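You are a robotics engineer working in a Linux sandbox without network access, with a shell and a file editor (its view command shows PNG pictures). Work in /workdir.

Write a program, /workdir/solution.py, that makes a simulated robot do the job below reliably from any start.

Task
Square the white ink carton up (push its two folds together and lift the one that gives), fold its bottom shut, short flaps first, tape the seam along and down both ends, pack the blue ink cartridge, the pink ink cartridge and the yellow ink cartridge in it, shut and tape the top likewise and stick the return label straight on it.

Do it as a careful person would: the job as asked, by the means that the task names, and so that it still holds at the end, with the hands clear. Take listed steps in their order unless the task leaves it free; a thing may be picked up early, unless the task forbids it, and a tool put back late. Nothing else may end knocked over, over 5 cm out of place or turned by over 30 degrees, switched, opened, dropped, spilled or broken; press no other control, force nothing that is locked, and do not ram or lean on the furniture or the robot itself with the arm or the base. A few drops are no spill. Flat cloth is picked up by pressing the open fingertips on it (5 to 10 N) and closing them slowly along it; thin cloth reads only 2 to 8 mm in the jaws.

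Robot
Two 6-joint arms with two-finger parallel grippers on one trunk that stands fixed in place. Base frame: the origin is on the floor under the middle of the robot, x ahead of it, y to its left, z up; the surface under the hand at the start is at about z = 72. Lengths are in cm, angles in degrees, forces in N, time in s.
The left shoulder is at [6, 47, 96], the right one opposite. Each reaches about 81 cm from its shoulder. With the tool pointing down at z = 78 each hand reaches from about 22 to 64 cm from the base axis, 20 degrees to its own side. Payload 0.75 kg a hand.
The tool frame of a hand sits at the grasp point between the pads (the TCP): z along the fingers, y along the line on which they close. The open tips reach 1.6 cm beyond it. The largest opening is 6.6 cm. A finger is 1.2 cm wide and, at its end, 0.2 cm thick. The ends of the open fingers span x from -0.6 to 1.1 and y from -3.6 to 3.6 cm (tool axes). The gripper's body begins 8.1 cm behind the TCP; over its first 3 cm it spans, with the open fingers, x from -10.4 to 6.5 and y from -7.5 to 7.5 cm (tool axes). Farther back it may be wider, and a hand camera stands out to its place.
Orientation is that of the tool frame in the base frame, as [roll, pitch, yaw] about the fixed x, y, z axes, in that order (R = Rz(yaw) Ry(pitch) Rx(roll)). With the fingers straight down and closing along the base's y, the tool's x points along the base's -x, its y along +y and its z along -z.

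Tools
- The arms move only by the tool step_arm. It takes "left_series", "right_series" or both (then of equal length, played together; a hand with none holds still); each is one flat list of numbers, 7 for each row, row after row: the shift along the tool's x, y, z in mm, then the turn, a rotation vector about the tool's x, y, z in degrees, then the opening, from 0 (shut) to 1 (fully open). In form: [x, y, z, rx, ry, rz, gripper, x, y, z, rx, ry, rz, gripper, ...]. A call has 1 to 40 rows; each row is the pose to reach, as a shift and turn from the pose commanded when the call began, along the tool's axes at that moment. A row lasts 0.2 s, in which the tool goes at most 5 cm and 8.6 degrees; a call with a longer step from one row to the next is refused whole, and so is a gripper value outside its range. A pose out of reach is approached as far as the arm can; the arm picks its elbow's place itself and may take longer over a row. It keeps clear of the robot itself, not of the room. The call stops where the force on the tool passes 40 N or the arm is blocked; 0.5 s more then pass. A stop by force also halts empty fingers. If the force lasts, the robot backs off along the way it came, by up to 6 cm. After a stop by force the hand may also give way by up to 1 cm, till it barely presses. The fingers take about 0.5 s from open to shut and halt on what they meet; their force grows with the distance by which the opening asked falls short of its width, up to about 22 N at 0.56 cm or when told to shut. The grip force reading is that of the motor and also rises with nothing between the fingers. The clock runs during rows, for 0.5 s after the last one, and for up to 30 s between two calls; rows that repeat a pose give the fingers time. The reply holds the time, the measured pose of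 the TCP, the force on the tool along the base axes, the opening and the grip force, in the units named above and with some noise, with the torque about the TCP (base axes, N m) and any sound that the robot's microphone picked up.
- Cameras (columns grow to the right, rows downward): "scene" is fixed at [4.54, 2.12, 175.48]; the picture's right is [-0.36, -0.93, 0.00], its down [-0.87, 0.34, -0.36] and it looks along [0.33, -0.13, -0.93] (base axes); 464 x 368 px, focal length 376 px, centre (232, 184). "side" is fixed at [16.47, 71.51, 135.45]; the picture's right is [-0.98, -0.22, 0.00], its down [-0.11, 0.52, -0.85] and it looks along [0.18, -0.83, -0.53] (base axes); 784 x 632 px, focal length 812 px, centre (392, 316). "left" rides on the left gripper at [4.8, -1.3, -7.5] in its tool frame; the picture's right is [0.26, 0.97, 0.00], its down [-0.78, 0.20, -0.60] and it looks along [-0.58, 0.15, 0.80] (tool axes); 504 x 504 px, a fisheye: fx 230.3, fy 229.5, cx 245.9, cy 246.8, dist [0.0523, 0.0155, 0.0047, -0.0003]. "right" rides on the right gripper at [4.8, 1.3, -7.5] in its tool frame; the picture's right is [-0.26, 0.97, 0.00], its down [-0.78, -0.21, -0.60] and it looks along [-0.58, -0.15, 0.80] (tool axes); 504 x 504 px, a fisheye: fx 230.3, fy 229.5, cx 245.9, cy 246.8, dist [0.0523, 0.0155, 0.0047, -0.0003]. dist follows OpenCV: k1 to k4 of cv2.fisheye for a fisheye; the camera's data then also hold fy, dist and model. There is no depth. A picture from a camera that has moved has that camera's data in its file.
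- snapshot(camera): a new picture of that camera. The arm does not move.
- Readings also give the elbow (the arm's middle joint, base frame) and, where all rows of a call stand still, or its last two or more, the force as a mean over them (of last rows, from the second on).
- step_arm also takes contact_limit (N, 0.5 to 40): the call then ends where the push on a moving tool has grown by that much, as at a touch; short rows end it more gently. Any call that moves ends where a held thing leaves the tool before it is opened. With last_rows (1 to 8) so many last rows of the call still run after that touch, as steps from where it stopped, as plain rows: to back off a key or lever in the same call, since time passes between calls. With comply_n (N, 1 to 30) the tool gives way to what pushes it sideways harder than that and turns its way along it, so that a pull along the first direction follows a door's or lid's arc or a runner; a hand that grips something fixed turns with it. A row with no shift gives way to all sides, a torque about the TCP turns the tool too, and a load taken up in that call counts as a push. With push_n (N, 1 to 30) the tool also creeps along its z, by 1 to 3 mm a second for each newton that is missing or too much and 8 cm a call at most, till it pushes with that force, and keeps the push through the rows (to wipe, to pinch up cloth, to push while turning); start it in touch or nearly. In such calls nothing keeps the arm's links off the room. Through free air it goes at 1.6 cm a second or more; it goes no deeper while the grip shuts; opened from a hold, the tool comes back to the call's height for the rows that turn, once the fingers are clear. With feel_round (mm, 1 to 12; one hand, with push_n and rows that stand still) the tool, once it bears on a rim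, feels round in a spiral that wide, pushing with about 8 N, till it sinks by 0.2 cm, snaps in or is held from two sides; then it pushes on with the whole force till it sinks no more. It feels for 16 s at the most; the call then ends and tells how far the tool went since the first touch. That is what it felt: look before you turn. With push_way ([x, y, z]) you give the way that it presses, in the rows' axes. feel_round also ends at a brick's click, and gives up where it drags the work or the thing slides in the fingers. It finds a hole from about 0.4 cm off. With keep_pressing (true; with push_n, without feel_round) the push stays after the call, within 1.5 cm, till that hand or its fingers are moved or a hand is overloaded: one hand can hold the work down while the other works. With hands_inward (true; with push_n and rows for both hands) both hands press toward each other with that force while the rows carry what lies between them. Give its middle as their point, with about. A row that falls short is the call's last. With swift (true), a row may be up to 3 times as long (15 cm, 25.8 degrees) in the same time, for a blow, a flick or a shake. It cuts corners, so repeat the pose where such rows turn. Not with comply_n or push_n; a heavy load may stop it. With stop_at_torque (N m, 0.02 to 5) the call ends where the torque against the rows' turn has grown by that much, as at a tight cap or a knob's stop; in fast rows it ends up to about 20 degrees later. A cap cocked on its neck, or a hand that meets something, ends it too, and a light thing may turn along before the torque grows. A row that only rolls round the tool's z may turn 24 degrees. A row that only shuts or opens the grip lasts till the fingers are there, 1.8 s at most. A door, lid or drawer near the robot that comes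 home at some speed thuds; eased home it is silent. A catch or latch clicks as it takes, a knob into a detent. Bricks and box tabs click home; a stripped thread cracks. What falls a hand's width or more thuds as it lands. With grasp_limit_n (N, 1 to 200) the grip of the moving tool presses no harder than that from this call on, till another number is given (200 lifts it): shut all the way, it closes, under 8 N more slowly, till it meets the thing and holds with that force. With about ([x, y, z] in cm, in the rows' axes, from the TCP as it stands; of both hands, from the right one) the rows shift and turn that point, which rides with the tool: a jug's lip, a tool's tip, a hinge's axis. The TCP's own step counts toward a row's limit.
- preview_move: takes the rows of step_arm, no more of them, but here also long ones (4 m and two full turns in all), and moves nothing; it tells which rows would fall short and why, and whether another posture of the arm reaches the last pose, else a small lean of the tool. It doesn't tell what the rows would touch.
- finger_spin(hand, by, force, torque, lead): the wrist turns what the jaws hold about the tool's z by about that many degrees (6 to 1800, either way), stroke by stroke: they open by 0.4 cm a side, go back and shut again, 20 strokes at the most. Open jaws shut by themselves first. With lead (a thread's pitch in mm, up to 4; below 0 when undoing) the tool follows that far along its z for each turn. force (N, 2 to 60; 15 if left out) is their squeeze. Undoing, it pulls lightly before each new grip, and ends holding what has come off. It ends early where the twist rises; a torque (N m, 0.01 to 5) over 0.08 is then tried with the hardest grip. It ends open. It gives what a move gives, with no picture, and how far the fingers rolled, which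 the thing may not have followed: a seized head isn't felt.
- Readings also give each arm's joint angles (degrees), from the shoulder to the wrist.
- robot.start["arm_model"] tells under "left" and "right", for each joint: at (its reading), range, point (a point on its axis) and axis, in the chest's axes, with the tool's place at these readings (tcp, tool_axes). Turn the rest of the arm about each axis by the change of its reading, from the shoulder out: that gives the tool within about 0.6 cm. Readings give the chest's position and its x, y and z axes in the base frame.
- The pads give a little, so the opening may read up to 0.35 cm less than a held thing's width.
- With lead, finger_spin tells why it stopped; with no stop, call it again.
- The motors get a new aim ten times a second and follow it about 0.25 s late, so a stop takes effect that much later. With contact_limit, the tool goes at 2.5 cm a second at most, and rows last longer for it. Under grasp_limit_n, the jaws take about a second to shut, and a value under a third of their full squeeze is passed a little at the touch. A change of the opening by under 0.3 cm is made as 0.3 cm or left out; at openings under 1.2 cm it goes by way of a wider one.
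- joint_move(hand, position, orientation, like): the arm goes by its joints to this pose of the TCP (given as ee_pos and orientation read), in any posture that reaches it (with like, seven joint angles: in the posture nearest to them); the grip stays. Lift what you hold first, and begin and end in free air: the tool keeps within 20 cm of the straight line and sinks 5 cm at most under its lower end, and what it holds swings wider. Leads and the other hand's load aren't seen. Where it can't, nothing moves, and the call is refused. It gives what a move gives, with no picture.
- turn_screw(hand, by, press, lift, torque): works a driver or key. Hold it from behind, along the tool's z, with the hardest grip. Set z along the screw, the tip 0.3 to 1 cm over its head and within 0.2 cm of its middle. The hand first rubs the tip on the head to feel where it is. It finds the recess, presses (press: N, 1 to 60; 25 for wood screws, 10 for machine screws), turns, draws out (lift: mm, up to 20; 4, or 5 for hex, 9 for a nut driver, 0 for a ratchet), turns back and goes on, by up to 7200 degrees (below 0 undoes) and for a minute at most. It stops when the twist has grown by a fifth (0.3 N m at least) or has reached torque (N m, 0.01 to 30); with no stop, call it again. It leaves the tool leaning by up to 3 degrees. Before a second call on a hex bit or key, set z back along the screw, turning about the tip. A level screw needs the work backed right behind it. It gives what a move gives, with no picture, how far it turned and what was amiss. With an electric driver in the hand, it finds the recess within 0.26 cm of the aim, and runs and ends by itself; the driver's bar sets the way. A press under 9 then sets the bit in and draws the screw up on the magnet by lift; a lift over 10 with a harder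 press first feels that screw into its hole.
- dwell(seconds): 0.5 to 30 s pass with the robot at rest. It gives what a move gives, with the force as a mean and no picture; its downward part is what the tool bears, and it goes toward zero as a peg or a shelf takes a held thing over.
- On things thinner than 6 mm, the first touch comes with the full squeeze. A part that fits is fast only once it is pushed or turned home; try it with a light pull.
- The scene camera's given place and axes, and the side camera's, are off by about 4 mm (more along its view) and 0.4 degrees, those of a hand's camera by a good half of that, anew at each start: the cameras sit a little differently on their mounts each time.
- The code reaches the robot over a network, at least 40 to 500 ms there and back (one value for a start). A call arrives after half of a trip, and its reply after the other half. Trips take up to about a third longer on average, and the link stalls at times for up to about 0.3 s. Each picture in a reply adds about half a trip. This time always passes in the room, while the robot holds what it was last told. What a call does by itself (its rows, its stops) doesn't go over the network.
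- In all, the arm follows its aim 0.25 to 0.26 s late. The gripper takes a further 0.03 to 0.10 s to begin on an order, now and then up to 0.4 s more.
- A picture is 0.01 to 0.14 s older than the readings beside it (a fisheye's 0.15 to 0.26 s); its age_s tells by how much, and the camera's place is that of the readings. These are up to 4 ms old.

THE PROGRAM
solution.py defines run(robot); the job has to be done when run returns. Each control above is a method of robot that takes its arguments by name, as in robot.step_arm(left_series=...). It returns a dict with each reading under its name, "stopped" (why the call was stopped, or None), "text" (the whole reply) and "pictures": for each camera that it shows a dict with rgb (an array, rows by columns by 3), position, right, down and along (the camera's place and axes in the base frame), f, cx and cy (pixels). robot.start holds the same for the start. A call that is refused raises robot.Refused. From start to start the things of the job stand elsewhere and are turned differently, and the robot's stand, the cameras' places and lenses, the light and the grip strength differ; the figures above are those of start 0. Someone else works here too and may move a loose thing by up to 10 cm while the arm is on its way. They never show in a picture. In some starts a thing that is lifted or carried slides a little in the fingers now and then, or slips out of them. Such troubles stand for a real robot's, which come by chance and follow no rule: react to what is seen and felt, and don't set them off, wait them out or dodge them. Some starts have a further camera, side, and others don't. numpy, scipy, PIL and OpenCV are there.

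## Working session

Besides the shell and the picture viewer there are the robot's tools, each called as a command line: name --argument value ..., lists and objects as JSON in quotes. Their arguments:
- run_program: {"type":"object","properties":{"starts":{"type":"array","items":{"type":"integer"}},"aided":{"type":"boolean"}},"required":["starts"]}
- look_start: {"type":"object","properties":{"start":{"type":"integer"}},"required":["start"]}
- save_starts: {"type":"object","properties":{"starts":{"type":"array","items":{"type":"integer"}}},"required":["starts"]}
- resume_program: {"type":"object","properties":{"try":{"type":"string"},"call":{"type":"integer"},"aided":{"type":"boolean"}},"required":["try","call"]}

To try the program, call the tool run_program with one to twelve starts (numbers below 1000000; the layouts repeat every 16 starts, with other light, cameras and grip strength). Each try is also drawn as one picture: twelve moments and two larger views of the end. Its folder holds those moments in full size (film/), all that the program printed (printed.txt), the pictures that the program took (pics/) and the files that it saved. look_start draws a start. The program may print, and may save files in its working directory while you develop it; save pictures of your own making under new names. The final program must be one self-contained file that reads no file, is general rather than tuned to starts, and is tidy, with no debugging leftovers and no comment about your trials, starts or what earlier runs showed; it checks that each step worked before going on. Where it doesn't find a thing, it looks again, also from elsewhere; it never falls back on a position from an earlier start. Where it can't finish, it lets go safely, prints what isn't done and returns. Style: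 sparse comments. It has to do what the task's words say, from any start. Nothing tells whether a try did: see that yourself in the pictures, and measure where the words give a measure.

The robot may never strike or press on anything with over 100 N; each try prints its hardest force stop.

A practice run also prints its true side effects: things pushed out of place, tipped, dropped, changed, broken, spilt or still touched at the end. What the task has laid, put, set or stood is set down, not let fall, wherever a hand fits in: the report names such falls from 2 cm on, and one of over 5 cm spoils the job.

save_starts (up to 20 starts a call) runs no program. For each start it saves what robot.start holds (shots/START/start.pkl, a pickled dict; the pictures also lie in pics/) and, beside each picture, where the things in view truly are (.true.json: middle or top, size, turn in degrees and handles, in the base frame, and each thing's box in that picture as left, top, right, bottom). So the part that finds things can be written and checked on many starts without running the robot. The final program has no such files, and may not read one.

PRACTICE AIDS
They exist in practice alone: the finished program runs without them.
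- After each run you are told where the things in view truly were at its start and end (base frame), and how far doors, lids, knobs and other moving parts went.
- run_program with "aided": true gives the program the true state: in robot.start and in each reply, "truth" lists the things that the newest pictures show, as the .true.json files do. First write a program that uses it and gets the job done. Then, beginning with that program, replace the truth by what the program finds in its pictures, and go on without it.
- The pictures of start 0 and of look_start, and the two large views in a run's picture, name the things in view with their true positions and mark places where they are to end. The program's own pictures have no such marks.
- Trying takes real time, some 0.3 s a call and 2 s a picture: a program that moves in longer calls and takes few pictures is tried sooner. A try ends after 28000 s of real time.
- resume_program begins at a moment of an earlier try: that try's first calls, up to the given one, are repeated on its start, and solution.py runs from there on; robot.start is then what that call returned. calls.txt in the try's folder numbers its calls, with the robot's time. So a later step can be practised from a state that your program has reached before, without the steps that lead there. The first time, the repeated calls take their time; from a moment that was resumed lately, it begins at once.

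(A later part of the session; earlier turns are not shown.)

```bash
cd /workdir; cat dev/calib.py dev/see.py dev/find.py
```

```text
PARKED = {'left': np.array([12., -30, 112, 0, 85, 0]), 'right': np.array([-12., -30, 112, 0, 85, 0])}
SURVEY = [(-7, -15, 128, 0, 55, -100), (0, -5, 125, 45, 55, -90), (15, 5, 118, 55, 50, -20), (28, 2, 118, 30, 35, 40),
          (36, 22, 71, 0, 92, 115), (42, 8, 100, 0, 55, 10), (48, 4, 118, -50, 50, 70), (22, -15, 128, -35, 60, 125)]
GRAIN_SCALE = 6
GRAIN_GRID = np.dstack(np.meshgrid(np.arange(16, 92, 1 / GRAIN_SCALE), np.arange(-76, 76, 1 / GRAIN_SCALE), TABLE, indexing='ij'))
FINGER_CORNERS = np.array([[0.9, -3.3, 1.6], [0.9, 3.3, 1.6]])


def blur(image, sigma):
    return cv2.GaussianBlur(image, (0, 0), sigma)


def is_wood(rgb):
    hue, saturation, value = cv2.split(cv2.cvtColor(rgb, cv2.COLOR_RGB2HSV))
    return (hue > 11) & (hue < 33) & (saturation > 75) & (value > 50)


def grain(camera):
    """The table's grain as seen from straight above, and where it is seen."""
    image = camera.sample(GRAIN_GRID)
    mask = cv2.morphologyEx(is_wood(image).astype(np.uint8), cv2.MORPH_CLOSE, np.ones((3, 3)))
    mask = cv2.erode(mask, np.ones((7, 7))).astype(np.float32)
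    rays = camera.T[:3, 3] - GRAIN_GRID
    mask *= rays[..., 2] / (rays**2).sum(2) * camera.focal[0] > 2
    smooth = lambda a, sigma: blur(a * mask, sigma) / (blur(mask, sigma) + 1e-3)
    shade = np.log(image[..., :2].astype(np.float32).sum(2) + 20)
    bands = smooth(shade, 1) - smooth(shade, 6)
    return bands / np.sqrt(smooth(bands**2, 12) + 1e-5) * mask, mask


def match_grain(view, chart, half, search):
    """Places in a view, the same places in the chart, and weights that are low along the grain."""
    found = []
    padded = np.pad(chart[0], search)
    for i in range(half, view[0].shape[0] - half, 20):
        for j in range(half, view[0].shape[1] - half, 20):
            patch = np.s_[i - half:i + half + 1, j - half:j + half + 1]
            if view[1][patch].mean() < 0.6 or chart[1][patch].mean() < 0.5:
                continue
            region = padded[i - half:i + half + 1 + 2 * search, j - half:j + half + 1 + 2 * search]
            scores = cv2.matchTemplate(region, view[0][patch], cv2.TM_CCORR_NORMED)
            _, top, _, (v, u) = cv2.minMaxLoc(scores)
            if top < 0.35 or min(u, v) == 0 or max(u, v) == 2 * search:
                continue
            n = scores[u - 1:u + 2, v - 1:v + 2]
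            cross = (n[0, 0] + n[2, 2] - n[0, 2] - n[2, 0]) / 4
            curvature = -np.array([[n[0, 1] + n[2, 1] - 2 * top, cross], [cross, n[1, 0] + n[1, 2] - 2 * top]])
            sharp, axes = np.linalg.eigh(curvature)
            if sharp[0] > 1e-6:
                d = np.linalg.solve(curvature, [(n[2, 1] - n[0, 1]) / 2, (n[1, 2] - n[1, 0]) / 2]).clip(-1, 1)
                d = np.append(d + [u - search, v - search], 0) / GRAIN_SCALE
                found.append((GRAIN_GRID[i, j], GRAIN_GRID[i, j] + d, (axes * (sharp / sharp[1])**0.75) @ axes.T * top))
    return [np.array(column) for column in zip(*found)]


def finger_corners(views):
    """The pixels of the open fingers' corners: they are what stays dark in all views."""
    bright = np.max([view.rgb.max(2) for view in views], 0).astype(np.float32)
    found = []
    for corner in FINGER_CORNERS:
        u, v = views[0].project(apply(views[0].T @ inverse(views[0].in_hand), corner)).round().astype(int)
        window = cv2.resize(bright[v - 25:v + 25, u - 25:u + 25], None, fx=4, fy=4)
        rows, columns = np.nonzero(window < np.percentile(window, [8, 60]).mean())
        k = np.argmax(-np.sign(corner[1]) * columns - 1.5 * rows)
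        found.append((np.array([columns[k], rows[k]]) + 0.5) / 4 - 0.5 + [u - 25, v - 25])
    return np.array(found)


def fit_arms(scene, views):
    """Joint offsets, camera mounts and the scene camera's error that make all views of the grain agree."""
    scale = np.r_[[0.4] * 6, np.tile(np.r_[[1] * 3, [3] * 3, [0.25] * 6], 2)]
    corners = {hand: finger_corners([view for view in views if view.name == hand]) for hand in HANDS}
    given = scene.T

    def place(u):
        x = u * scale
        arms = {hand: (p[:6], nudge(p[6:])) for hand, p in zip(HANDS, x[6:].reshape(2, 12))}
        scene.T = given @ nudge(x)
        for view in views:
            view.tool = chain(view.name, view.angles + arms[view.name][0])[0]
            view.T = view.tool @ arms[view.name][1] @ view.in_hand
        return arms

    def residuals(u):
        place(u)
        errors = [np.einsum('nij,nj->ni', weights, (view.on_plane(seen, Z * TABLE) - scene.on_plane(charted, Z * TABLE))[:, :2]).ravel() / spread
                  for view, seen, charted, weights in pairs]
        for hand in HANDS:
            view = next(view for view in views if view.name == hand)
            errors += [(view.project(apply(view.tool, FINGER_CORNERS)) - corners[hand]).ravel() / 3] * 12
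        return np.concatenate(errors + [u / 2] * 4)

    u = np.zeros(len(scale))
    for half, search, spread in ((30, 40, 1.), (30, 18, 0.4), (22, 7, 0.25), (20, 3, 0.2)):
        chart, pairs = grain(scene), []
        for view in views:
            found = match_grain(grain(view), chart, half, search)
            if found:
                pairs.append((view, view.project(found[0]), scene.project(found[1]), found[2]))
        u = least_squares(residuals, u, loss='cauchy', max_nfev=15).x
        arms = place(u)
    counts = {hand: sum(len(p[1]) for p in pairs if p[0].name == hand) for hand in HANDS}
    good = min(counts.values()) > 100 and np.median(np.abs(residuals(u))) * spread < 0.05
    print(counts, np.median(np.abs(residuals(u))) * spread, (u * scale)[:6], '\n', (u * scale)[6:].reshape(2, 12))
    place(u)
    return good, arms, inverse(given) @ scene.T


def calibrate(rig):
    rig.go(**PARKED, grip={'left': 1, 'right': 1}, speed=4, hold=1)
    scene, views = rig.picture('scene'), []
    for angles in SURVEY:
        rig.go(**{hand: angles * MIRROR[hand] for hand in HANDS}, speed=4, hold=1)
        views += [rig.picture(hand) for hand in HANDS]
    good, arms, rig.scene_fix = fit_arms(scene, views)
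    for hand, arm in rig.arms.items():
        arm.offset, arm.mount = arms[hand]
        arm.aim = arm.aim + arm.offset
    return good


def ramp(values, low, high):
    return np.clip((values - low) / (high - low), 0, 1).astype(np.float32)


def corners(box):
    frame, half = box
    return apply(frame, half * list(itertools.product((-1, 1), repeat=3)))


def disc(x, y, radius, *heights):
    return np.array([[x + radius * cos(a), y + radius * sin(a), z] for a in range(0, 360, 12) for z in heights])


def outline(camera, solids):
    """Points on the joint outline of convex solids, and points just ahead of them, as weights on all their corners."""
    points, total = np.vstack(solids), sum(map(len, solids))
    view = apply(inverse(camera.T), points)
    flat, pixels = (1000 * view[:, :2] / view[:, 2:]).astype(np.float32), camera.project(points)
    firsts = np.cumsum([0, *map(len, solids)])
    hulls = [first + cv2.convexHull(flat[first:last], returnPoints=False).ravel() for first, last in zip(firsts, firsts[1:])]
    here, ahead = [], []
    for rim in hulls:
        for i, j in zip(rim, np.roll(rim, -1)):
            count = round(np.linalg.norm(pixels[i] - pixels[j]) / 2.5)
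            a, b = np.eye(1, total, i)[0], np.eye(1, total, j)[0]
            for t in (np.arange(count) + 0.5) / max(count, 1):
                p = (a + t * (b - a)) @ view
                if all(other is rim or cv2.pointPolygonTest(flat[other], tuple(1000 * p[:2] / p[2]), True) < -1 for other in hulls):
                    here.append(a + t * (b - a))
                    ahead.append(a + (t + 0.01) * (b - a))
    return np.array(here), np.array(ahead)


def fit_outline(camera, likeness, solids, start, spread, searches=(6, 3, 2, 2)):
    """Adjusts the numbers that place some solids till these cover what is bright; gives also the share of outline found."""
    x = start = np.asarray(start, float)
    for search in searches:
        here, ahead = outline(camera, solids(x))
        seen = lambda weights, x: camera.project(weights @ np.vstack(solids(x)))
        pixels = seen(here, x)
        normals = (seen(ahead, x) - pixels) @ [[0, -1], [1, 0]]
        normals /= np.linalg.norm(normals, axis=1, keepdims=True)
        steps = np.arange(-search - 1.5, search + 1.6, 0.25)
        across = (pixels[:, None] + steps[:, None] * normals[:, None]).astype(np.float32)
        profiles = cv2.remap(likeness, across[..., 0], across[..., 1], cv2.INTER_LINEAR, borderValue=math.nan)
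        drops = np.nan_to_num(sum(profiles[:, k:k - 12] - profiles[:, 12 - k:len(steps) - k] for k in range(5)) / 5)
        best = (drops * (1 - 0.25 * (steps[6:-6] / search)**2)).argmax(1)
        weights = ramp(drops.max(1), 0.15, 0.5)
        targets = pixels + steps[6 + best, None] * normals
        errors = lambda x: ((seen(here, x) - targets) * normals).sum(1)
        x = least_squares(lambda x: np.r_[weights * errors(x), *[(x - start) / spread / 3] * 9], x, loss='cauchy', f_scale=search / 4, x_scale=spread, max_nfev=12).x
    return x, np.mean(weights * (np.abs(errors(x)) < 1.2))


def coolness(camera):
    """High for blue, zero for grey and low for wood and tape; unknown outside a fisheye's circle."""
    r, g, b = cv2.split(blur(camera.rgb.astype(np.float32), 0.7))
    ratio = (b - r) / (b + r + 15)
    if camera.dist is not None:
        ratio[np.hypot(*(np.indices(r.shape) - camera.centre[::-1, None, None])) > camera.bent(1.09) * camera.focal[1]] = math.nan
    return ratio


def rounded(box, radius):
    frame, half = box
    return np.vstack([corners((frame, half - radius * (1 - unit(way)))) for way in itertools.product((0, 1), repeat=3) if any(way)])


ROLLER = 1.2
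GUN_BLUE = [rounded(span([-29.4, 2.16, -1.4], [-16.35, 4.3, 1.5]), 0.4), disc(-10.54, 5.95, 3.67, 2.52)]
GUN_TAPE = np.vstack([disc(0, 0, ROLLER, -2.4, 2.4), disc(-10.54, 5.95, 5.35, -2.4, 2.4)])


def see_held_gun(rig):
    """The gun's frame, which lies in its roller, in the tool's; the handle turns, slides and twists between the pads."""
    camera, tool = rig.picture('right'), rig.right.at
    hold = lambda x: pose([0.35, x[1], 0.5], rot(Y, x[2]) @ rot(Z, x[3]) @ rot(X, x[4] + 180)) @ pose([-x[0], -3.25, 1.65])
    solids, likeness = lambda x: [apply(tool @ hold(x), part) for part in GUN_BLUE], coolness(camera)
    x, share = max((fit_outline(camera, likeness, solids, [-19.2, 0, droop, 0, -2.5], [0.5, 0.2, 10, 3, 1], (40, 25, 12, 6, 3, 2))
                    for droop in (-44, -34, -20)), key=lambda fit: fit[1])
    rig.fitted = np.r_[x, share]
    return hold(x)


def see_roller(rig, hold):
    """By how much the roller, hovering over the carton, lies off its reckoned place, in the gun's frame."""
    camera, gun = rig.picture('scene'), rig.right.at @ hold
    near = np.hypot(*(np.indices(camera.rgb.shape[:2]) - camera.project(gun[:3, 3])[::-1, None, None])) < 20
    likeness = np.where(near, ramp(-coolness(camera), 0.08, 0.3), math.nan)
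    x, share = fit_outline(camera, likeness, lambda x: [apply(gun, GUN_TAPE + [0, *x])], [0, 0], [1, 1], (7, 4, 2, 2))
    print('  roller seen', x, share)
    return np.array([0, *x])


def silhouette(camera, solids, size=None, origin=0, scale=1):
    mask = np.zeros(size or camera.rgb.shape[:2], np.uint8)
    for solid in solids:
        pixels = (camera.project(solid) - origin + 0.5) * scale - 0.5
        cv2.fillConvexPoly(mask, cv2.convexHull(np.int32(pixels.clip(-9999, 9999) * 16)), 1, shift=4)
    return mask


def grown(mask, pixels):
    return cv2.dilate(mask.astype(np.uint8), cv2.getStructuringElement(cv2.MORPH_ELLIPSE, (2 * pixels + 1,) * 2)) > 0


def search(camera, evidence, solids, starts, reach):
    """Slides each guess (x, y and further numbers) to where its silhouette best covers the evidence; best first."""
    found = []
    for x in map(np.array, starts):
        middle = np.vstack(solids(x)).mean(0)
        pixel = camera.project(middle)
        half = int(np.abs(camera.project(np.vstack(solids(x))) - pixel).max()) + 5
        mask = silhouette(camera, solids(x), (2 * half + 1,) * 2, pixel - half)
        scores = cv2.filter2D(evidence, -1, np.float32(mask - 0.5 * (grown(mask, 4) & ~grown(mask, 1))), borderType=cv2.BORDER_CONSTANT)
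        near = silhouette(camera, [disc(*middle[:2], reach, middle[2])])
        _, score, _, best = cv2.minMaxLoc(scores, near)
        found.append((score, x + np.r_[(camera.on_plane(best, middle) - middle)[:2], 0 * x[2:]]))
    return [x for score, x in sorted(found, key=lambda pair: -pair[0])]


def settle(camera, evidence, solids, start, steps):
    """Refines a guess; gives also the evidence covered, its mean, and how much lies just outside in proportion."""
    pixels = camera.project(np.vstack(solids(start)))
    origin, size = pixels.min(0).round() - 16, np.int32(np.ptp(pixels, axis=0)) + 32
    scale = int(np.clip(450 / size.max(), 1, 4))
    grid = np.float32((np.indices(size[::-1] * scale)[::-1] + 0.5) / scale - 0.5 + origin[:, None, None])
    fine = cv2.remap(evidence, *grid, cv2.INTER_LINEAR)
    cover = lambda x: silhouette(camera, solids(x), fine.shape, origin, scale)
    score = lambda x: np.dot(cover(x).ravel(), fine.ravel()) - 3 * scale**2 * np.abs((x - start) / steps)[3:].sum()
    x, best = start, score(start)
    for part in (1, 0.5, 0.25, 0.12, 0.06):
        for _ in range(8):
            before = x
            for step in np.vstack([np.diag(steps), -np.diag(steps)]) * part:
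                while (value := score(x + step)) > best:
                    x, best = x + step, value
            if x is before:
                break
    mask = cover(x) > 0
    seen = np.abs(fine[mask]).sum() + 0.1 * mask.sum() + 1
    return x, best / scale**2, fine[mask].sum() / seen, fine[grown(mask, 8 * scale) & ~grown(mask, scale + 1)].clip(0).sum() / seen


def locate(camera, evidence, solids, starts, steps, reach):
    """The numbers that place a thing, and how well it fits there, from 0 to 1."""
    tried = search(camera, evidence, solids, starts, reach)[:3] if reach else map(np.array, starts)
    x, _, inside, outside = max((settle(camera, evidence, solids, x, np.array(steps, float)) for x in tried), key=lambda fit: fit[1])
    return x, inside - outside


def largest(mask):
    count, labels, stats, _ = cv2.connectedComponentsWithStats(mask.astype(np.uint8))
    return (labels == 1 + stats[1:, cv2.CC_STAT_AREA].argmax()) if count > 1 else labels > 0


class Colours:
    """What a picture shows, judged against the colours of the table and of white card."""

    def __init__(self, camera, wood=None, white=None):
        rgb = blur(camera.rgb.astype(np.float32), 0.5)
        if wood is None:
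            woody = is_wood(camera.rgb)
            wood = np.median(rgb[woody], 0)
            self.table = np.zeros(woody.shape, np.uint8)
            cv2.fillConvexPoly(self.table, cv2.convexHull(cv2.findNonZero(largest(~grown(~woody, 2)).astype(np.uint8))), 1)
            others = rgb[(self.table > 0) & ~grown(woody, 1)]
            white = np.median(others[others.min(1) >= np.percentile(others.min(1), 70)], 0)
        self.references = wood, white
        r, g, b = cv2.split(rgb / np.float32(white))
        cool = lambda r, b: (b - r) / (b + r + 0.06)
        hue = lambda r, g, b: np.degrees(np.arctan2(3**0.5 * (g - b), 2 * r - g - b))
        self.bright = np.maximum(r, g).clip(b)
        strong = ramp((self.bright - np.minimum(r, g).clip(None, b)) / (self.bright + 0.1), 0.2, 0.4)
        near = lambda angle, width: strong * ramp(width - np.abs(wrap(hue(r, g, b) - angle)), -4, 4)
        self.pale = ramp(1 - cool(r, b) / cool(*(wood / white)[::2]), 0.3, 0.7)
        self.tints = {'blue': near(205, 40), 'pink': near(335, 27), 'yellow': near(hue(*wood / white) + 29, 21)}
        self.grey = self.pale * (1 - self.tints['blue']) * (1 - self.tints['pink'])
        self.white = self.grey * ramp(self.bright, 0.45, 0.7)
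        self.tape = near(hue(*wood / white) - 17, 11)
```

```bash
cd /workdir; cat dev/job.py
```

```text
HALF, CARD, FLAP, LENGTH = np.array([11.15, 7.68]), 0.35, 7.5, 12.55
RIM = {'down': 17.4, 'up': 9.95}
SPOT, WORK_YAW, CLEAR = np.array([42., -9]), 143, (42.5, 4, 8)
OTHER = {'left': 'right', 'right': 'left', 'short': 'long', 'long': 'short'}
FACING = {'left': np.eye(4), 'right': pose(R=rot(Z, 180))}
ORIENTATIONS = [(azimuth, tilt, roll) for azimuth in range(0, 360, 20) for tilt in (0, 12, 24, 36, 48, 60)
                for roll in range(0, 360, 30) if tilt or not roll]
CARTRIDGE = np.array([1.5, 4.5, 2.6])


class Failed(Exception):
    pass


class Flat:
    """The lying carton: its frame is under the middle of the wall that stays on the table, x along the folds."""

    def __init__(self, x, y, yaw, skew=2.):
        self.frame, self.skew = placed(x, y, TABLE, yaw), skew

    def rise(self, skew=None):
        return np.array([0, -15 * cos(skew or self.skew), 0.35 + 15 * sin(skew or self.skew)])

    def box(self):
        return span([-LENGTH, self.rise()[1] - 11.2, 0], [LENGTH, 11.2, self.rise()[2] + CARD], self.frame)


class Carton:
    """The standing carton: its frame lies level with the short flaps' hinges, x toward the left hand's end."""

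    def __init__(self, x, y, yaw, way, skew=90.):
        self.middle, self.yaw, self.way, self.skew = np.array([x, y]), wrap(yaw - 100, 180) + 100, way, skew
        self.frame = placed(x, y, TABLE + RIM[way], self.yaw)
        self.bent = {'short': 0, 'long': 0}

    def hinge(self, hand, kind):
        """A flap's frame: x out of the carton, y along the hinge."""
        if kind == 'short':
            return self.frame @ FACING[hand] @ pose(HALF[0] * X)
        return self.frame @ FACING[hand] @ pose(R=rot(Z, -90 if self.yaw > 90 else 90)) @ pose([HALF[1], 0, 0.4])

    def flaps(self, *kinds):
        return [span([-CARD / 2, -HALF[int(kind == 'short')], 0], [CARD / 2, HALF[int(kind == 'short')], FLAP],
                     self.hinge(hand, kind) @ pose(R=rot(Y, -self.bent[kind]))) for hand in HANDS for kind in kinds if kind]

    def wall(self, hand, kind):
        width = HALF[int(kind == 'short')]
        return span([-CARD / 2, -width, -RIM[self.way]], [CARD / 2, width, 0], self.hinge(hand, kind))

    def box(self, above=8., out=None):
        out = out or 0.3 + FLAP * sin(-min(0, *self.bent.values()))
        half = HALF * [1, sin(self.skew)] + [HALF[1] * abs(cos(self.skew)) + out, out]
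        return span([*-half, -RIM[self.way]], [*half, above], self.frame)

    def beyond(self, hand, kind):
        """The other hand's half of the room."""
        return span([-40, -40, -20], [-HALF[int(kind == 'long')] - 0.7, 40, 40], self.hinge(hand, kind))


def on_flap(hinge, angle, radius, off=0.35, along=0.):
    return apply(hinge, rot(Y, -angle) @ [off, along, radius])


def both(function):
    return {hand: function(hand) for hand in HANDS}


def series(stages):
    return both(lambda hand: [stage[hand] for stage in stages])


def draw_clear(rig, flat):
    """Draws the flat carton, a hand pressing on either end, to where both folds can be reached."""
    rim = apply(inverse(flat.frame), box_points(flat.box(), 2))
    room = lambda frame: min(clearance(apply(frame, rim), box) for box in rig.things('carton'))
    frames = lambda x, y, yaw, first: [flat.frame, shifted(flat.frame, first * Y), placed(x, y, TABLE, yaw)]

    def dislike(x, y, yaw, first):
        A, B, C = frames(x, y, yaw, first)
        crowded = max(0, 1.5 - min(room(blend(B, C, s)) for s in np.linspace(0.15, 1, 6))) + max(0, 3 - room(C)) / 3
        return 3 * crowded + (2 * abs(x - CLEAR[0]) + abs(y - CLEAR[1]) + abs(yaw - CLEAR[2]) / 3 + abs(first) / 2) / 4

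    way = frames(*min(itertools.product((41, 42.5, 44), range(0, 9, 2), (0, 4, 8), (0, 2, -2)), key=lambda place: dislike(*place)))

    def path(hand, y, height):
        def pressing(*orientation):
            tool = lambda frame, z: frame @ tip_pose([-1, y, height + z], toward(*orientation))
            return {hand: [tool(way[0], 9), *[tool(frame, 0) for frame in way], tool(way[-1], 9)]}

        return pressing(*choose(rig, itertools.product(range(0, 360, 20), (5, 14), (0, 180)), pressing, rig.room('carton'), 0.5)[0])[hand]

    paths = {'left': path('left', 8, 0.8), 'right': path('right', -22.5, 1.1)}
    to = lambda *numbers: both(lambda hand: [paths[hand][k] for k in numbers])
    rig.swing(**paths, grip=both(lambda hand: 0.5))
    rig.learn(*HANDS)
    rig.go(**to(1), speed=1.2, hold=0)
    rig.go(**to(1), push=both(lambda hand: -5 * Z), hold=1)
    rig.go(**to(2, 3), speed=0.8, turn=2, hold=2)
    trace(rig, 'drawn')
    rig.go(**to(3), push=both(lambda hand: 0 * Z), hold=0)
    rig.go(**to(4), hold=0)
    return Flat(*way[-1][:2, 3], heading(way[-1][:3, 0]))


def squeeze(rig, flat, force):
    """Pushes the folds together and lifts the right one with the pad of a finger."""
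    left_fold = lambda out, up: [-3, 11.3 + out, up]
    right_fold = lambda skew, out, up: flat.rise(skew) + [-3, -11.1 - out, up - 0.65]

    def stop(lean, roll):
        places = [(1.3, 12, 25), (1.3, 2, 25), (1.3, 0.15, 25), *[(0, 0.15, tilt) for tilt in (25, 25, 28, 33, 36)], (0.5, 13, 36)]
        return {'left': [flat.frame @ tip_pose(left_fold(out, up), rot(Y, -lean) @ toward(-90, tilt, roll)) for out, up, tilt in places]}

    def lifter(lean, roll):
        places = [(2, 1.2, 12, 17), (2, 1.2, 2, 17), (2, 1.2, 0, 17), (2, 0, 0, 17), (22, 0, 0, 17), (40, 0, 0, 22), (60, 0, -0.3, 25), (78, 0, -0.6, 25), (40, 3, 8, 22)]
        return {'right': [flat.frame @ tip_pose(right_fold(*place), rot(Y, -lean) @ toward(90, tilt, roll), TIP - 3.3 * sin(roll) * Y) for *place, tilt in places]}

    path = {}
    for make, opening in ((stop, 0), (lifter, 1)):
        option, _ = choose(rig, itertools.product((0, 10, 20), (90, -90)), make, rig.room('carton'), opening, dislike=lambda lean, roll: lean / 50)
        path.update(make(*option))
    to = lambda *numbers: both(lambda hand: [path[hand][k] for k in numbers])
    inward = lambda force: {'left': -force * flat.frame[:3, 1] - 4 * Z, 'right': force * flat.frame[:3, 1]}
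    rig.swing(**path, grip={'left': 0, 'right': 1})
    rig.go(**to(1), speed=1.5)
    rig.learn(*HANDS)
    rig.go(**to(2, 3), speed=0.5, hold=1)
    trace(rig, 'touch', 'side scene')
    rig.go(**to(3), push=inward(9), hold=1)
    trace(rig, 'pinched')
    rig.go(**to(4), speed=0.5, hold=1)
    trace(rig, 'lifted', 'side scene')
    for part in (0.7, 0.85, 1):
        rig.go(**to(4), push=inward(part * force), hold=1)
        trace(rig, 'squeezed')
    rig.go(**to(5), push=inward(5), speed=0.6, hold=1)
    trace(rig, 'a40')
    rig.go(**to(6, 7), push=inward(1), speed=0.8, hold=8)
    trace(rig, 'a80', 'side scene')
    rig.go(**to(6, 5), push=inward(0), speed=1, hold=0)
    rig.go(**to(8), push=both(lambda hand: 0 * Z), speed=1.5, hold=0)
    return Flat(*flat.frame[:2, 3], heading(flat.frame[:3, 0]), 33)


def stand(rig, flat):
    """Lifts the half open carton by its upper flap and stands it on end."""
    pinch = flat.rise() * [0, 0.5, 1] + [2.3 - LENGTH, 0, -0.15]
    start = apply(flat.frame, pinch)

    def stages(slant, dip, roll, turn):
        tool = lambda p, pitch, frame=flat.frame: tip_pose(p, frame[:3, :3] @ rot(Y, pitch) @ toward(slant, 90, roll))
        height = lambda pitch: (2 * LENGTH - 2.3) * sin(pitch) + pinch[2] * (cos(pitch) - 1)
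        end = placed(SPOT[0], -5, TABLE + 2 * LENGTH - 2.3, turn)
        hang = apply(end, [5.5, 0, 2.5])
        return {'right': [tool(start + 9 * Z - 4.5 * flat.frame[:3, 0], dip), tool(start + Z - 4.5 * flat.frame[:3, 0], dip),
                          tool(start, dip), tool(start + [0.5, 0, 0.6 * height(dip)], dip),
                          tool(start + [0.8, 0, height(dip) + 1.2], dip), tool([start[0] + 1, start[1], hang[2] - 2], dip + 10),
                          tool((start + hang) / 2 * [1, 1, 0] + (hang[2] + 1.5) * Z, 60, blend(flat.frame, end, 0.5)),
                          tool(hang, 90, end), tool(hang - 3.1 * Z, 90, end), tool(hang + 4 * Z, 90, end)]}

    option, _ = choose(rig, itertools.product(range(-10, 51, 10), (20, 26, 32, 38), (90, -90), range(-20, 31, 10)), stages, rig.room('carton'), 0.9,
                       dislike=lambda slant, dip, roll, turn: abs(slant) / 100 + dip / 50 + abs(20 - turn) / 50)
    path = stages(*option)['right']
    rig.swing(right=path, grip={'right': 0.9})
    rig.learn('right')
    rig.go(right=path[1:3], speed=1, hold=1)
    trace(rig, 'astride', 'side scene')
    rig.go(right=path[3], speed=0.6, grip={'right': 0.3}, ease=True, hold=0)
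    rig.go(right=path[4], speed=0.6, grip={'right': 0}, ease=True)
    trace(rig, 'pinched', 'side scene')
    rig.go(right=path[5:8], speed=1.5, turn=4)
    rig.learn('right')
    trace(rig, 'hang', 'side scene')
    rig.go(right=path[8], speed=0.5)
    trace(rig, 'down')
    rig.jaws(right=0.5)
    rig.go(right=path[9], hold=0)
    return Carton(SPOT[0], -5, 90 + option[3], 'down', 45)


def corner_grips(frame, diagonal, skew, depth, tilt, slant=0, roll=0, back=0.):
    """Both hands with their open jaws astride opposite upright edges, so far below the frame."""
    half = (skew if diagonal > 0 else 180 - skew) / 2
    edge = placed(*HALF[0] * X + diagonal * HALF[1] * rot(Z, skew) @ X - depth * Z, diagonal * half)
    point = [CARD / 2 / sin(half) - 3.3 * cos(half) * cos(slant), 3.3 * sin(half)**2 / cos(half) * sin(slant), 0]
    grip = edge @ tip_pose(point + (back + 0.55 * cos(tilt)) * rot(Z, slant) @ X, toward(180 + slant, tilt, roll))
    return both(lambda hand: frame @ FACING[hand] @ grip)


def diagonal_heading(diagonal, skew=90):
    return heading(HALF[0] * X + diagonal * HALF[1] * rot(Z, skew) @ X)


def overbend(rig, carton, angle):
    """Pushes two upright edges toward each other till the walls stand at an angle, and lets them spring back."""
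    diagonal = 1 if angle > carton.skew else -1
    skews = [*np.linspace(carton.skew, angle, 5), (angle + 90) / 2, 90 - 4 * diagonal]
    opening = lambda skew: min(1, sin((skew if diagonal > 0 else 180 - skew) / 2))
    line = carton.yaw + diagonal_heading(diagonal, carton.skew)

    def stages(tilt, slant):
        grips = lambda skew, back=0: corner_grips(placed(*carton.frame[:3, 3], line - diagonal_heading(diagonal, skew)),
                                                  diagonal, skew, 4.5, tilt, slant, back=back)
        return series([grips(carton.skew, 6), *map(grips, skews), grips(skews[-1], 5)])

    option, _ = choose(rig, itertools.product((55, 65, 75), (0, -10, 10, -20, 20)), stages, rig.room('carton'), 0.8,
                       dislike=lambda tilt, slant: abs(slant) / 20)
    path = stages(*option)
    rig.swing(**path, grip=both(lambda hand: opening(carton.skew) + 0.1))
    rig.learn(*HANDS)
    for k, skew in enumerate(skews, 1):
        rig.go(**both(lambda hand: path[hand][k]), grip=both(lambda hand: opening(skew)), ease=True, speed=0.7, turn=3, hold=7 * (k == 5))
        trace(rig, 'skew%d' % skew)
    rig.go(**both(lambda hand: path[hand][-1]), hold=0)
    return Carton(*carton.middle, line - diagonal_heading(diagonal), carton.way)


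def square_up(rig):
    flat = see_flat(rig, draw_clear(rig, see_flat(rig, None)))
    for force in (26, 31, 36):
        if flat.skew < 18:
            flat = see_flat(rig, squeeze(rig, flat, force))
    rig.save('opened')
    carton = see_carton(rig, stand(rig, flat))
    rig.save('stood')
    angle = 136
    for _ in range(4):
        carton = see_carton(rig, overbend(rig, carton, angle))
        if abs(carton.skew - 91) < 4:
            break
        angle = min(150, angle + 1.5 * (91 - carton.skew)) if carton.skew < 91 else 80 - (carton.skew - 91)
    rig.carton = carton


def flip(rig):
    """Turns the carton over about a diagonal, clamped between both hands."""
    carton = rig.carton = see_carton(rig, rig.carton)
    depth, line = 4.75, carton.yaw + diagonal_heading(-1, carton.skew)
    start = carton.frame @ pose(-depth * Z)

    def frames(x, y, sense, way):
        turned = lambda part, z: pose([x, y, z], rot(rot(Z, way) @ X, 180 * sense * part) @ rot(Z, way - line) @ start[:3, :3])
        return [turned(0, start[2, 3]), *[turned(part, np.interp(part, [0, 0.6, 1], [90.5, 91.5, 80])) for part in np.linspace(0, 1, 9)], turned(1, 77.3)]

    def stages(tilt, *place):
        tilts = [tilt, *(90 + (tilt - 90) * np.cos(np.linspace(0, math.pi, 9))), 180 - tilt]
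        grips = lambda frame, tilt, back=0: corner_grips(frame, -1, carton.skew, 0, tilt, roll=180, back=back)
        way = frames(*place)
        return series([grips(start, tilt, 6), grips(start, tilt), *map(grips, way, tilts), grips(way[-1], tilts[-1], 4)])

    option, _ = choose(rig, itertools.product((55, 62, 70), (40, 43), (-7, -4, -1), (1, -1), (80, 90, 100)), stages, rig.room('carton'), 0.7,
                       dislike=lambda tilt, x, y, sense, way: (70 - tilt) / 30 + abs(y + 4) / 20 + (100 - way) / 100)
    path = stages(*option)
    part = lambda first, last: both(lambda hand: path[hand][first:last])
    clamp = lambda way, force: {'left': -force * rot(Z, way) @ X, 'right': force * rot(Z, way) @ X}
    rig.swing(**path, grip=both(lambda hand: 0.7))
    rig.learn(*HANDS)
    rig.go(**part(1, 2), speed=1, hold=0)
    rig.go(**part(1, 2), push=clamp(line, 10), hold=1)
    rig.go(**part(2, 3), push=clamp(option[-1], 11), speed=1.2, turn=3, hold=1)
    trace(rig, 'clamped')
    rig.go(**part(3, 4), speed=1, hold=1)
    trace(rig, 'up', 'side scene')
    rig.go(**part(4, 12), speed=1.5, turn=5, hold=1)
    trace(rig, 'over', 'side scene')
    rig.go(**part(12, 13), speed=0.6, hold=1)
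    trace(rig, 'down')
    rig.go(**part(12, 13), push=clamp(0, 0), hold=1)
    rig.go(**part(13, 14), speed=1.5, hold=0)
    end = frames(*option[1:])[-1]
    rig.carton = steer(rig, see_carton(rig, Carton(*end[:2, 3], heading(end[:3, 0]), 'up', 180 - carton.skew)))


def steer(rig, carton):
    """Turns and slides the carton to the working place by its edges."""
    for _ in range(5):
        if np.linalg.norm(carton.middle - SPOT) < 2 and abs(carton.yaw - WORK_YAW) < 6:
            return carton
        turn = WORK_YAW - carton.yaw

        def stages(diagonal, part, tilt, slant):
            end = Carton(*SPOT, carton.yaw + part * turn, carton.way).frame
            grips = lambda frame, back=0: corner_grips(frame, diagonal, carton.skew, 2.5, tilt, slant, back=back)
            return series([grips(carton.frame, 4), *[grips(blend(carton.frame, end, s)) for s in np.linspace(0, 1, 4)], grips(end, 4)])

        option, _ = choose(rig, itertools.product((1, -1), np.linspace(0, 1, 21), (40, 50, 60), (0, -20, 20)), stages, rig.room('carton'), 0.7,
                           dislike=lambda diagonal, part, tilt, slant: abs(turn) * (1 - part) / 5 + abs(slant) / 80)
        path, opening = stages(*option), sin((carton.skew if option[0] > 0 else 180 - carton.skew) / 2)
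        rig.swing(**path, grip=both(lambda hand: opening))
        rig.learn(*HANDS)
        rig.go(**both(lambda hand: path[hand][1]), speed=1, hold=1)
< truncated lines 294-332 >
...ertips, which stay on them."""
    start = carton.bent[kind]

    def path(hand):
        hinge = carton.hinge(hand, kind)
        along = -3.2 * (kind == 'short' and hand == 'right')
        points = [on_flap(hinge, a, r, along=along) for a, r in ((start - 22, 10), (start - 22, 8.5), *[(a, 5.5) for a in np.linspace(start - 10, angle, 6)])]
        boxes = [*rig.room('carton'), carton.box(0, 0.2), *carton.flaps('long' if kind == 'short' else None)]
        boxes += [carton.beyond(hand, kind)] if len(hands) > 1 else hand_boxes(rig.arms[OTHER[hand]].goal)
        return fingertip(rig, hand, [points[0] + 5 * Z, *points[1:]], boxes, lambda z: z @ hinge[:3, 0] < (0.55 if start else 0.2) * z[2])

    paths = {hand: path(hand) for hand in hands}
    rig.swing(**paths, grip={hand: 0 for hand in hands})
    rig.learn(*hands)
    rig.go(**{hand: paths[hand][1:5] for hand in hands}, speed=1.2)
    trace(rig, 'half')
    rig.go(**{hand: paths[hand][5:] for hand in hands}, speed=1.2)
    trace(rig, 'folded', 'side scene')


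def withdraw(rig, carton, kind, hands):
    """Lets folded flaps come up gently."""
    path = lambda hand: [tip_pose(on_flap(carton.hinge(hand, kind), a, r), rig.arms[hand].goal[:3, :3]) for a, r in ((60, 6), (35, 7.5), (20, 13))]
    rig.go(**{hand: path(hand) for hand in hands}, push={hand: 0 * Z for hand in hands}, speed=1.5, hold=1)


def crease(rig, carton, hand):
    """Pinches a short flap against its wall, so that it stays down."""
    hinge = carton.hinge(hand, 'short')

    def stages(azimuth, tilt, along):
        return {hand: [hinge @ tip_pose([-inside, along, z], toward(azimuth, tilt)) for inside, z in ((2.2, 9), (2.2, -2.7), (0.5, -2.7), (0.7, 0), (0.7, 10))]}

    options = itertools.product([side + turn for side in (90, -90) for turn in (-20, -10, 0, 10, 20)], (0, 8, 16), (-2, -1, 0, 1, 2))
    option, _ = choose(rig, options, stages, [*rig.room('carton'), *carton.flaps('long'), *hand_boxes(rig.arms[OTHER[hand]].goal)], 1,
                       dislike=lambda azimuth, tilt, along: abs(abs(azimuth) - 90) / 100 + abs(along) / 20)
    above, astride, shut, loose, clear = stages(*option)[hand]
    rig.swing(**{hand: [above, astride, shut]}, grip={hand: 1})
    rig.learn(hand)
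    rig.go(**{hand: astride}, speed=1.2, push={hand: -4 * Z}, hold=1)
    rig.go(**{hand: shut}, speed=0.3, grip={hand: 0.26}, ease=True)
    trace(rig, 'creased', 'side scene')
    rig.wait(6)
    rig.go(**{hand: loose}, speed=0.8, grip={hand: 0.4}, push={hand: 0 * Z}, hold=1)
    rig.go(**{hand: clear}, hold=1)
    trace(rig, 'sprung')


def shut(rig, carton):
    """Short flaps first: the left one is creased and the right one held down, till a long flap traps them."""
    fold(rig, carton, 'short', HANDS, 102)
    rig.wait(2)
    withdraw(rig, carton, 'short', ['left'])
    crease(rig, carton, 'left')
    rig.save('creased')
    fold(rig, carton, 'long', ['left'], 92)
    rig.go(left=rig.left.goal, push={'left': -8 * Z}, hold=1)
    rig.go(right=shifted(rig.right.goal, 10 * Z))
    trace(rig, 'unpinned')
    fold(rig, carton, 'long', ['right'], 95)
    rig.wait(6)
    withdraw(rig, carton, 'long', HANDS)
    trace(rig, 'shut', 'side scene')


def pack(rig, carton):
    """Stands the cartridges across the carton, clear of the right short flap's swing."""
    left_out = list(see_cartridges(rig))
    arm = rig.right
    for slot in (-6, -2, 2):
        found = see_cartridges(rig)
        name = min(left_out, key=lambda name: found[name][0, 3])
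        K = found[name]
        floor = 0.35 if abs(slot) < 2.2 else 0.8
        walls = [carton.wall(hand, kind) for hand in HANDS for kind in carton.bent] + carton.flaps(*carton.bent)

        def stages(side, tilt, lean, shift, turned):
            grip = tip_pose([0, shift, 0.6], toward(side, tilt))
            pick = K @ pose(R=rot(Y, lean)) @ grip
            put = carton.frame @ placed(slot, 0, floor + CARTRIDGE[2] - RIM['up'], turned) @ grip
            return {'right': [shifted(pick, 9 * Z), pick, shifted(put, 17 * Z), put]}

        option, _ = choose(rig, itertools.product((90, -90), range(-15, 21, 5), (0, -8, 8), (0, -1, 1), (0, 180)), stages,
                           rig.room('carton', name) + walls, 0.65, spared=0, margin=1,
                           dislike=lambda side, tilt, lean, shift, turned: abs(tilt) / 100 + abs(lean) / 20 + abs(shift) / 5)
        over, pick, above, put = stages(*option)['right']
        rig.swing(right=[over, pick, above, put], grip={'right': 0.8})
        rig.learn('right')
        rig.go(right=pick, speed=1.2)
        rig.jaws(right=0, options={'grasp_limit_n': 14})
        trace(rig, 'gripped')
        print(arm.opening)
        del rig.boxes[name]
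        arm.cargo = apply(inverse(pick) @ K, box_points(span(-CARTRIDGE, CARTRIDGE), 3))
        rig.go(right=over, speed=1.5)
        rig.swing(right=[above, put])
        rig.go(right=shifted(put, 7 * Z), speed=2)
        rig.learn('right')
        rig.go(right=put, speed=1)
        trace(rig, 'put', 'scene side')
        arm.cargo = np.zeros((0, 3))
        rig.jaws(right=0.56)
        rig.go(right=above, speed=2)
        left_out.remove(name)
        trace(rig, 'packed')
    rig.jaws(right=1, options={'grasp_limit_n': 200})


GUN_GRIP = pose([-19, 3.3, -0.9], np.diag([1., -1, -1]))
GUN_BODY = span([-16.3, -1.2, -2.9], [1.2, 11.3, 2.9])


def gun_path(gun, yaw, tilt):
    """From lying to hanging: the head stays down while the handle, rising, tips in the jaws."""
    grip = gun @ GUN_GRIP @ pose(R=rot(Y, -tilt) @ rot(Z, yaw))
    rise = lambda angle: shifted(grip, 19 * (sin(angle) * Z + (1 - cos(angle)) * gun[:3, 0]))
    return [rise(angle) for angle in np.linspace(0, 42 - tilt, 3)] + [shifted(rise(42 - tilt), 9 * Z)]


def choose_gun_grip(rig, gun):
    def stages(yaw, tilt):
        return {'right': gun_path(gun, yaw, tilt)}

    option, _ = choose(rig, itertools.product(range(-10, 11, 2), (0, 10, 20, 30)), stages, rig.room('gun'), 0.7,
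                       dislike=lambda yaw, tilt: abs(yaw) / 10 - tilt / 100)
    return gun_path(gun, *option)


def take_gun(rig):
    arm = rig.right
    rig.swing(**PARKED)
    gun = see_gun(rig)
    path = choose_gun_grip(rig, gun)
    rig.swing(right=[path[0] @ pose(-9 * Z), *path], grip={'right': 0.8})
    rig.learn('right')
    rig.go(right=path[0], speed=1.2)
    rig.jaws(right=0)
    del rig.boxes['gun']
    arm.load, arm.load_at = 5, np.array([5, -1.5, 4])
    rig.go(right=path[1:], speed=1.2)
    hold = see_held_gun(rig)
    print('hold', hold, arm.opening)
    arm.load_at, arm.cargo = apply(hold, [-12, 5, 0]), apply(hold, box_points(GUN_BODY, 3))
    return gun


def return_gun(rig, gun):
    arm = rig.right
    path = choose_gun_grip(rig, gun)[::-1]
    rig.swing(right=path)
    rig.go(right=path[1:], speed=1)
    arm.load, arm.cargo, arm.point = 0, np.zeros((0, 3)), TIP
    rig.jaws(right=0.8)
    rig.go(right=path[-1] @ pose(-11 * Z), speed=2, hold=1)
    rig.boxes['gun'] = span([-29.5, -1.2, -2.9], [1.2, 11.3, 2.9], gun)
    rig.swing(**PARKED)
    see_gun(rig)


class Seam:
    """Leads the gun's roller: x along the seam from the right end, z above the shut flaps."""

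    def __init__(self, rig, carton):
        self.rig, self.frame = rig, shifted(carton.frame, 0.52 * Z)
        self.lead, self.fix, self.cant = np.zeros(3), np.zeros(3), 0.5
        self.hold = see_held_gun(rig)
        rig.right.point = self.hold[:3, 3]

    def pose(self, x, z, lean):
        gun = pose(self.lead + [x, 0, z], rot(Y, lean) @ rot(X, self.cant) @ np.column_stack([-Z, -X, Y]))
        return self.frame @ gun @ inverse(self.hold)

    def sight(self):
        hold = see_held_gun(self.rig)
        self.fix = see_roller(self.rig, hold)
        self.hold = hold @ pose(self.fix)

    def roll(self, *way, push=(0, 0), within=0.8):
        """Goes some way and makes up for what the roller then lacks; tells whether tape was heard to run."""
        x, z, lean = way[-1]
        free = np.array([abs(push[0]) <= abs(push[1]), 1, abs(push[1]) <= abs(push[0])])
        for _ in range(3):
            self.rig.go(right=[self.pose(*place) for place in way], push={'right': self.frame[:3, :3] @ [push[0], 0, push[1]]}, speed=0.6, hold=2)
            gun = inverse(self.frame) @ self.rig.right.at @ see_held_gun(self.rig) @ pose(self.fix)
            lack = ([x, 0, z] - gun[:3, 3]) * free
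            self.cant -= max(0, math.degrees(math.asin(gun[1, 0])) - 2.5)
            self.lead = np.clip(self.lead + 0.8 * lack, -2.5, 2.5)
            seam_report(self, (x, z, lean), push, gun)
            if np.linalg.norm(lack) < within and abs(lack[1]) < 0.55:
                break
            way = way[-1:]
        return self.rig.heard('rip') > 0

    def press(self, x, z, lean):
        """Presses on an end wall till the tape takes; gives that force."""
        self.rig.heard('rip')
        for force in range(6, 14, 2):
            if self.roll((x, z, lean), push=(-np.sign(x) * force, 0), within=1):
                break
        return force


def tape(rig, carton):
    seam = Seam(rig, carton)
    end = HALF[0] + CARD / 2 + ROLLER
    middle = lambda z: seam.frame @ tip_pose([5, 0, z], toward(180, 40))
    side = lambda z: seam.frame @ tip_pose([4, -5.6, z], toward(123, 40, -90))
    rig.swing(left=[middle(9), middle(0), side(0)], grip={'left': 1})
    rig.learn('left')
    rig.go(left=middle(0.2), speed=1, hold=1)
    rig.go(left=middle(0.2), push={'left': -14 * Z}, hold=1)
    rig.boxes['carton'] = carton.box(1)
    rig.swing(right=[seam.pose(*place) for place in ((-9, 7, -15), (-end, -4, -15), (0, ROLLER, 15), (end, 0, 54), (end, -5, 56))], speed=2.5)
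    rig.go(right=seam.pose(-7, 3, -15), speed=1, hold=2)
    rig.learn('right')
    seam.sight()
    rig.save('hover')
    seam.roll((-end - 1.5, 3, -15), (-end - 1.2, -4, -15), within=0.5)
    force = seam.press(-end, -4, -15)
    seam.roll((-end, -0.8, -15), push=(force + 1, 2))
    seam.roll((-end - 0.4, -0.2, -15), (-end - 0.2, 2, -12))
    seam.roll((-10.6, 2, -8))
    force, silent = 8, 0
    for x in np.linspace(-10.6, 10.4, 9):
        silent = 0 if seam.roll((x, ROLLER, np.interp(x, [-10, 10], [-8, 28])), push=(2, -force), within=0.7 if x > 10 else 2) else silent + 1
        force = min(12, force + 2 * (silent > 1))
        if -4 < x < -2:
            rig.go(left=middle(4), push={'left': 0 * Z}, hold=0)
            rig.go(left=[side(3), side(0.2)], grip={'left': 0}, ease=True, speed=1.5, hold=1)
            rig.go(left=side(0.2), push={'left': -14 * Z}, hold=1)
    rig.save('far', seam={k: v for k, v in seam.__dict__.items() if k != 'rig'})
    seam.roll((10.8, 1.9, 32), (end + 0.6, 1, 56), within=1)
    seam.roll((end + 0.9, -1.9, 56), within=0.6)
    force = seam.press(end, -1.9, 56)
    seam.roll((end, -5.1, 56), push=(-force - 1, -2))
    trace(rig, 'leg', 'side scene')
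    for lean in (42, 34, 26):
        seam.roll((end, -5.1, lean), push=(-6, 0), within=2)
        if rig.heard('snap'):
            break
    rig.go(right=[seam.pose(end + 3, -5, 40), seam.pose(end + 3.5, 6, 40)], push={'right': 0 * Z}, speed=1.5, hold=1)
    rig.go(left=side(9), push={'left': 0 * Z}, hold=1)
    trace(rig, 'taped', 'side scene')


LABEL, HANGING = np.array([5.7, 3.8]), 10.3


def stick_label(rig):
    """Peels the label off by its free end, lands the other end first and lays it down from there."""
    carton = see_carton(rig, rig.carton)
    label = see_label(rig)
    place = carton.frame @ placed(0, -2.8, 0.52, 180)

    def picking(roll, dip):
        pinch = label @ tip_pose([1.1 - LABEL[0], 0, 0], toward(0, 90 - dip, roll))
        raised = shifted(pinch, label[:3, :3] @ [-3, 0, 9])
        return {'left': [shifted(pinch, -5 * label[:3, 0]), pinch, pinch @ pose(-2 * Z), raised, shifted(raised, 7 * Z),
                         laying(roll, 38, 7), laying(roll, 7)]}

    def laying(roll, angle, above=0.):
        return place @ tip_pose([LABEL[0] - HANGING * cos(angle), 0, HANGING * sin(angle) + above], toward(0, 65, roll))

    (roll, dip), _ = choose(rig, itertools.product((90, -90), (15, 20, 25, 30)), picking, rig.room('feeder', 'carton'), 0.4,
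                            dislike=lambda roll, dip: abs(dip - 22) / 50)
    path = picking(roll, dip)['left']
    rig.swing(left=path, grip={'left': 0.45})
    rig.learn('left')
    rig.go(left=path[1], speed=1, hold=1)
    rig.jaws(left=0)
    trace(rig, 'pinched', 'side scene')
    rig.go(left=path[2:5], speed=1, hold=0)
    rig.go(left=path[5], speed=2, hold=0)
    rig.go(left=laying(roll, 38, 2), speed=1)
    rig.learn('left')
    trace(rig, 'over', 'side scene')
    rig.go(left=[laying(roll, 38, -0.6), *[laying(roll, angle) for angle in (28, 20, 12)]], speed=0.5, hold=1)
    trace(rig, 'laid', 'side scene')

    def pressing(tilt, turn):
        return {'right': [place @ tip_pose([x, 0, z], toward(180, tilt, turn)) for x, z in ((5, 6), (5, 0), (-5, 0))]}

    option, _ = choose(rig, itertools.product((10, 20, 30, 40), (0, 180)), pressing, rig.room('carton'), 0.6)
    over = lambda x, z: place @ tip_pose([x, 0, z], toward(180, *option))

    def dab(x):
        rig.go(right=[over(x, 1.2), over(x, 0)], push={'right': 0 * Z}, speed=0.8, hold=0)
        rig.go(right=over(x, 0), push={'right': -6 * Z}, hold=1)

    rig.swing(right=pressing(*option)['right'], grip={'right': 0.65})
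    rig.learn('right')
    for x in (5, 3.5, 2, 0.5):
        dab(x)
        if x > 1:
            rig.go(right=over(x, 1.2), push={'right': 0 * Z}, hold=0)
    rig.go(left=laying(roll, 7), speed=0.6, hold=0)
    rig.jaws(left=0.25)
    rig.go(left=shifted(laying(roll, 7), place[:3, :3] @ [-3, 0, 0.8]), speed=0.5, hold=0)
    rig.go(left=shifted(laying(roll, 7), place[:3, :3] @ [-10, 0, 7]), speed=1.5, hold=0)
    trace(rig, 'let go', 'side scene')
    for x in (0.5, -1, -2.4, -3.8, -5.1):
        if x < 0:
            dab(x)
        rig.go(right=over(x, 1.2), push={'right': 0 * Z}, hold=0)
    rig.go(right=over(-5, 9), hold=0)
    rig.swing(**PARKED)
    trace(rig, 'labelled', 'side scene')


def close(rig):
    rig.carton = steer(rig, see_carton(rig, rig.carton))
    shut(rig, rig.carton)


def seal(rig):
    carton = rig.carton = see_carton(rig, rig.carton)
    gun = take_gun(rig)
    rig.home = getattr(rig, 'home', gun)
    rig.save('gun')
    tape(rig, carton)
    return_gun(rig, rig.home)


def fill(rig):
    for kind, angle in (('long', 75), ('short', 90)):
        splay(rig, rig.carton, kind, angle)
    rig.carton = see_carton(rig, rig.carton)
    rig.save('splayed')
    pack(rig, rig.carton)


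def survey(rig):
    calibrate(rig)
    see_room(rig)


STEPS = [('find the things', survey), ('square the carton up', square_up), ('fold its bottom shut', close), ('tape its bottom', seal),
         ('turn it over', flip), ('pack the cartridges', fill), ('shut its top', close), ('tape its top', seal),
         ('stick the label on', stick_label)]
```

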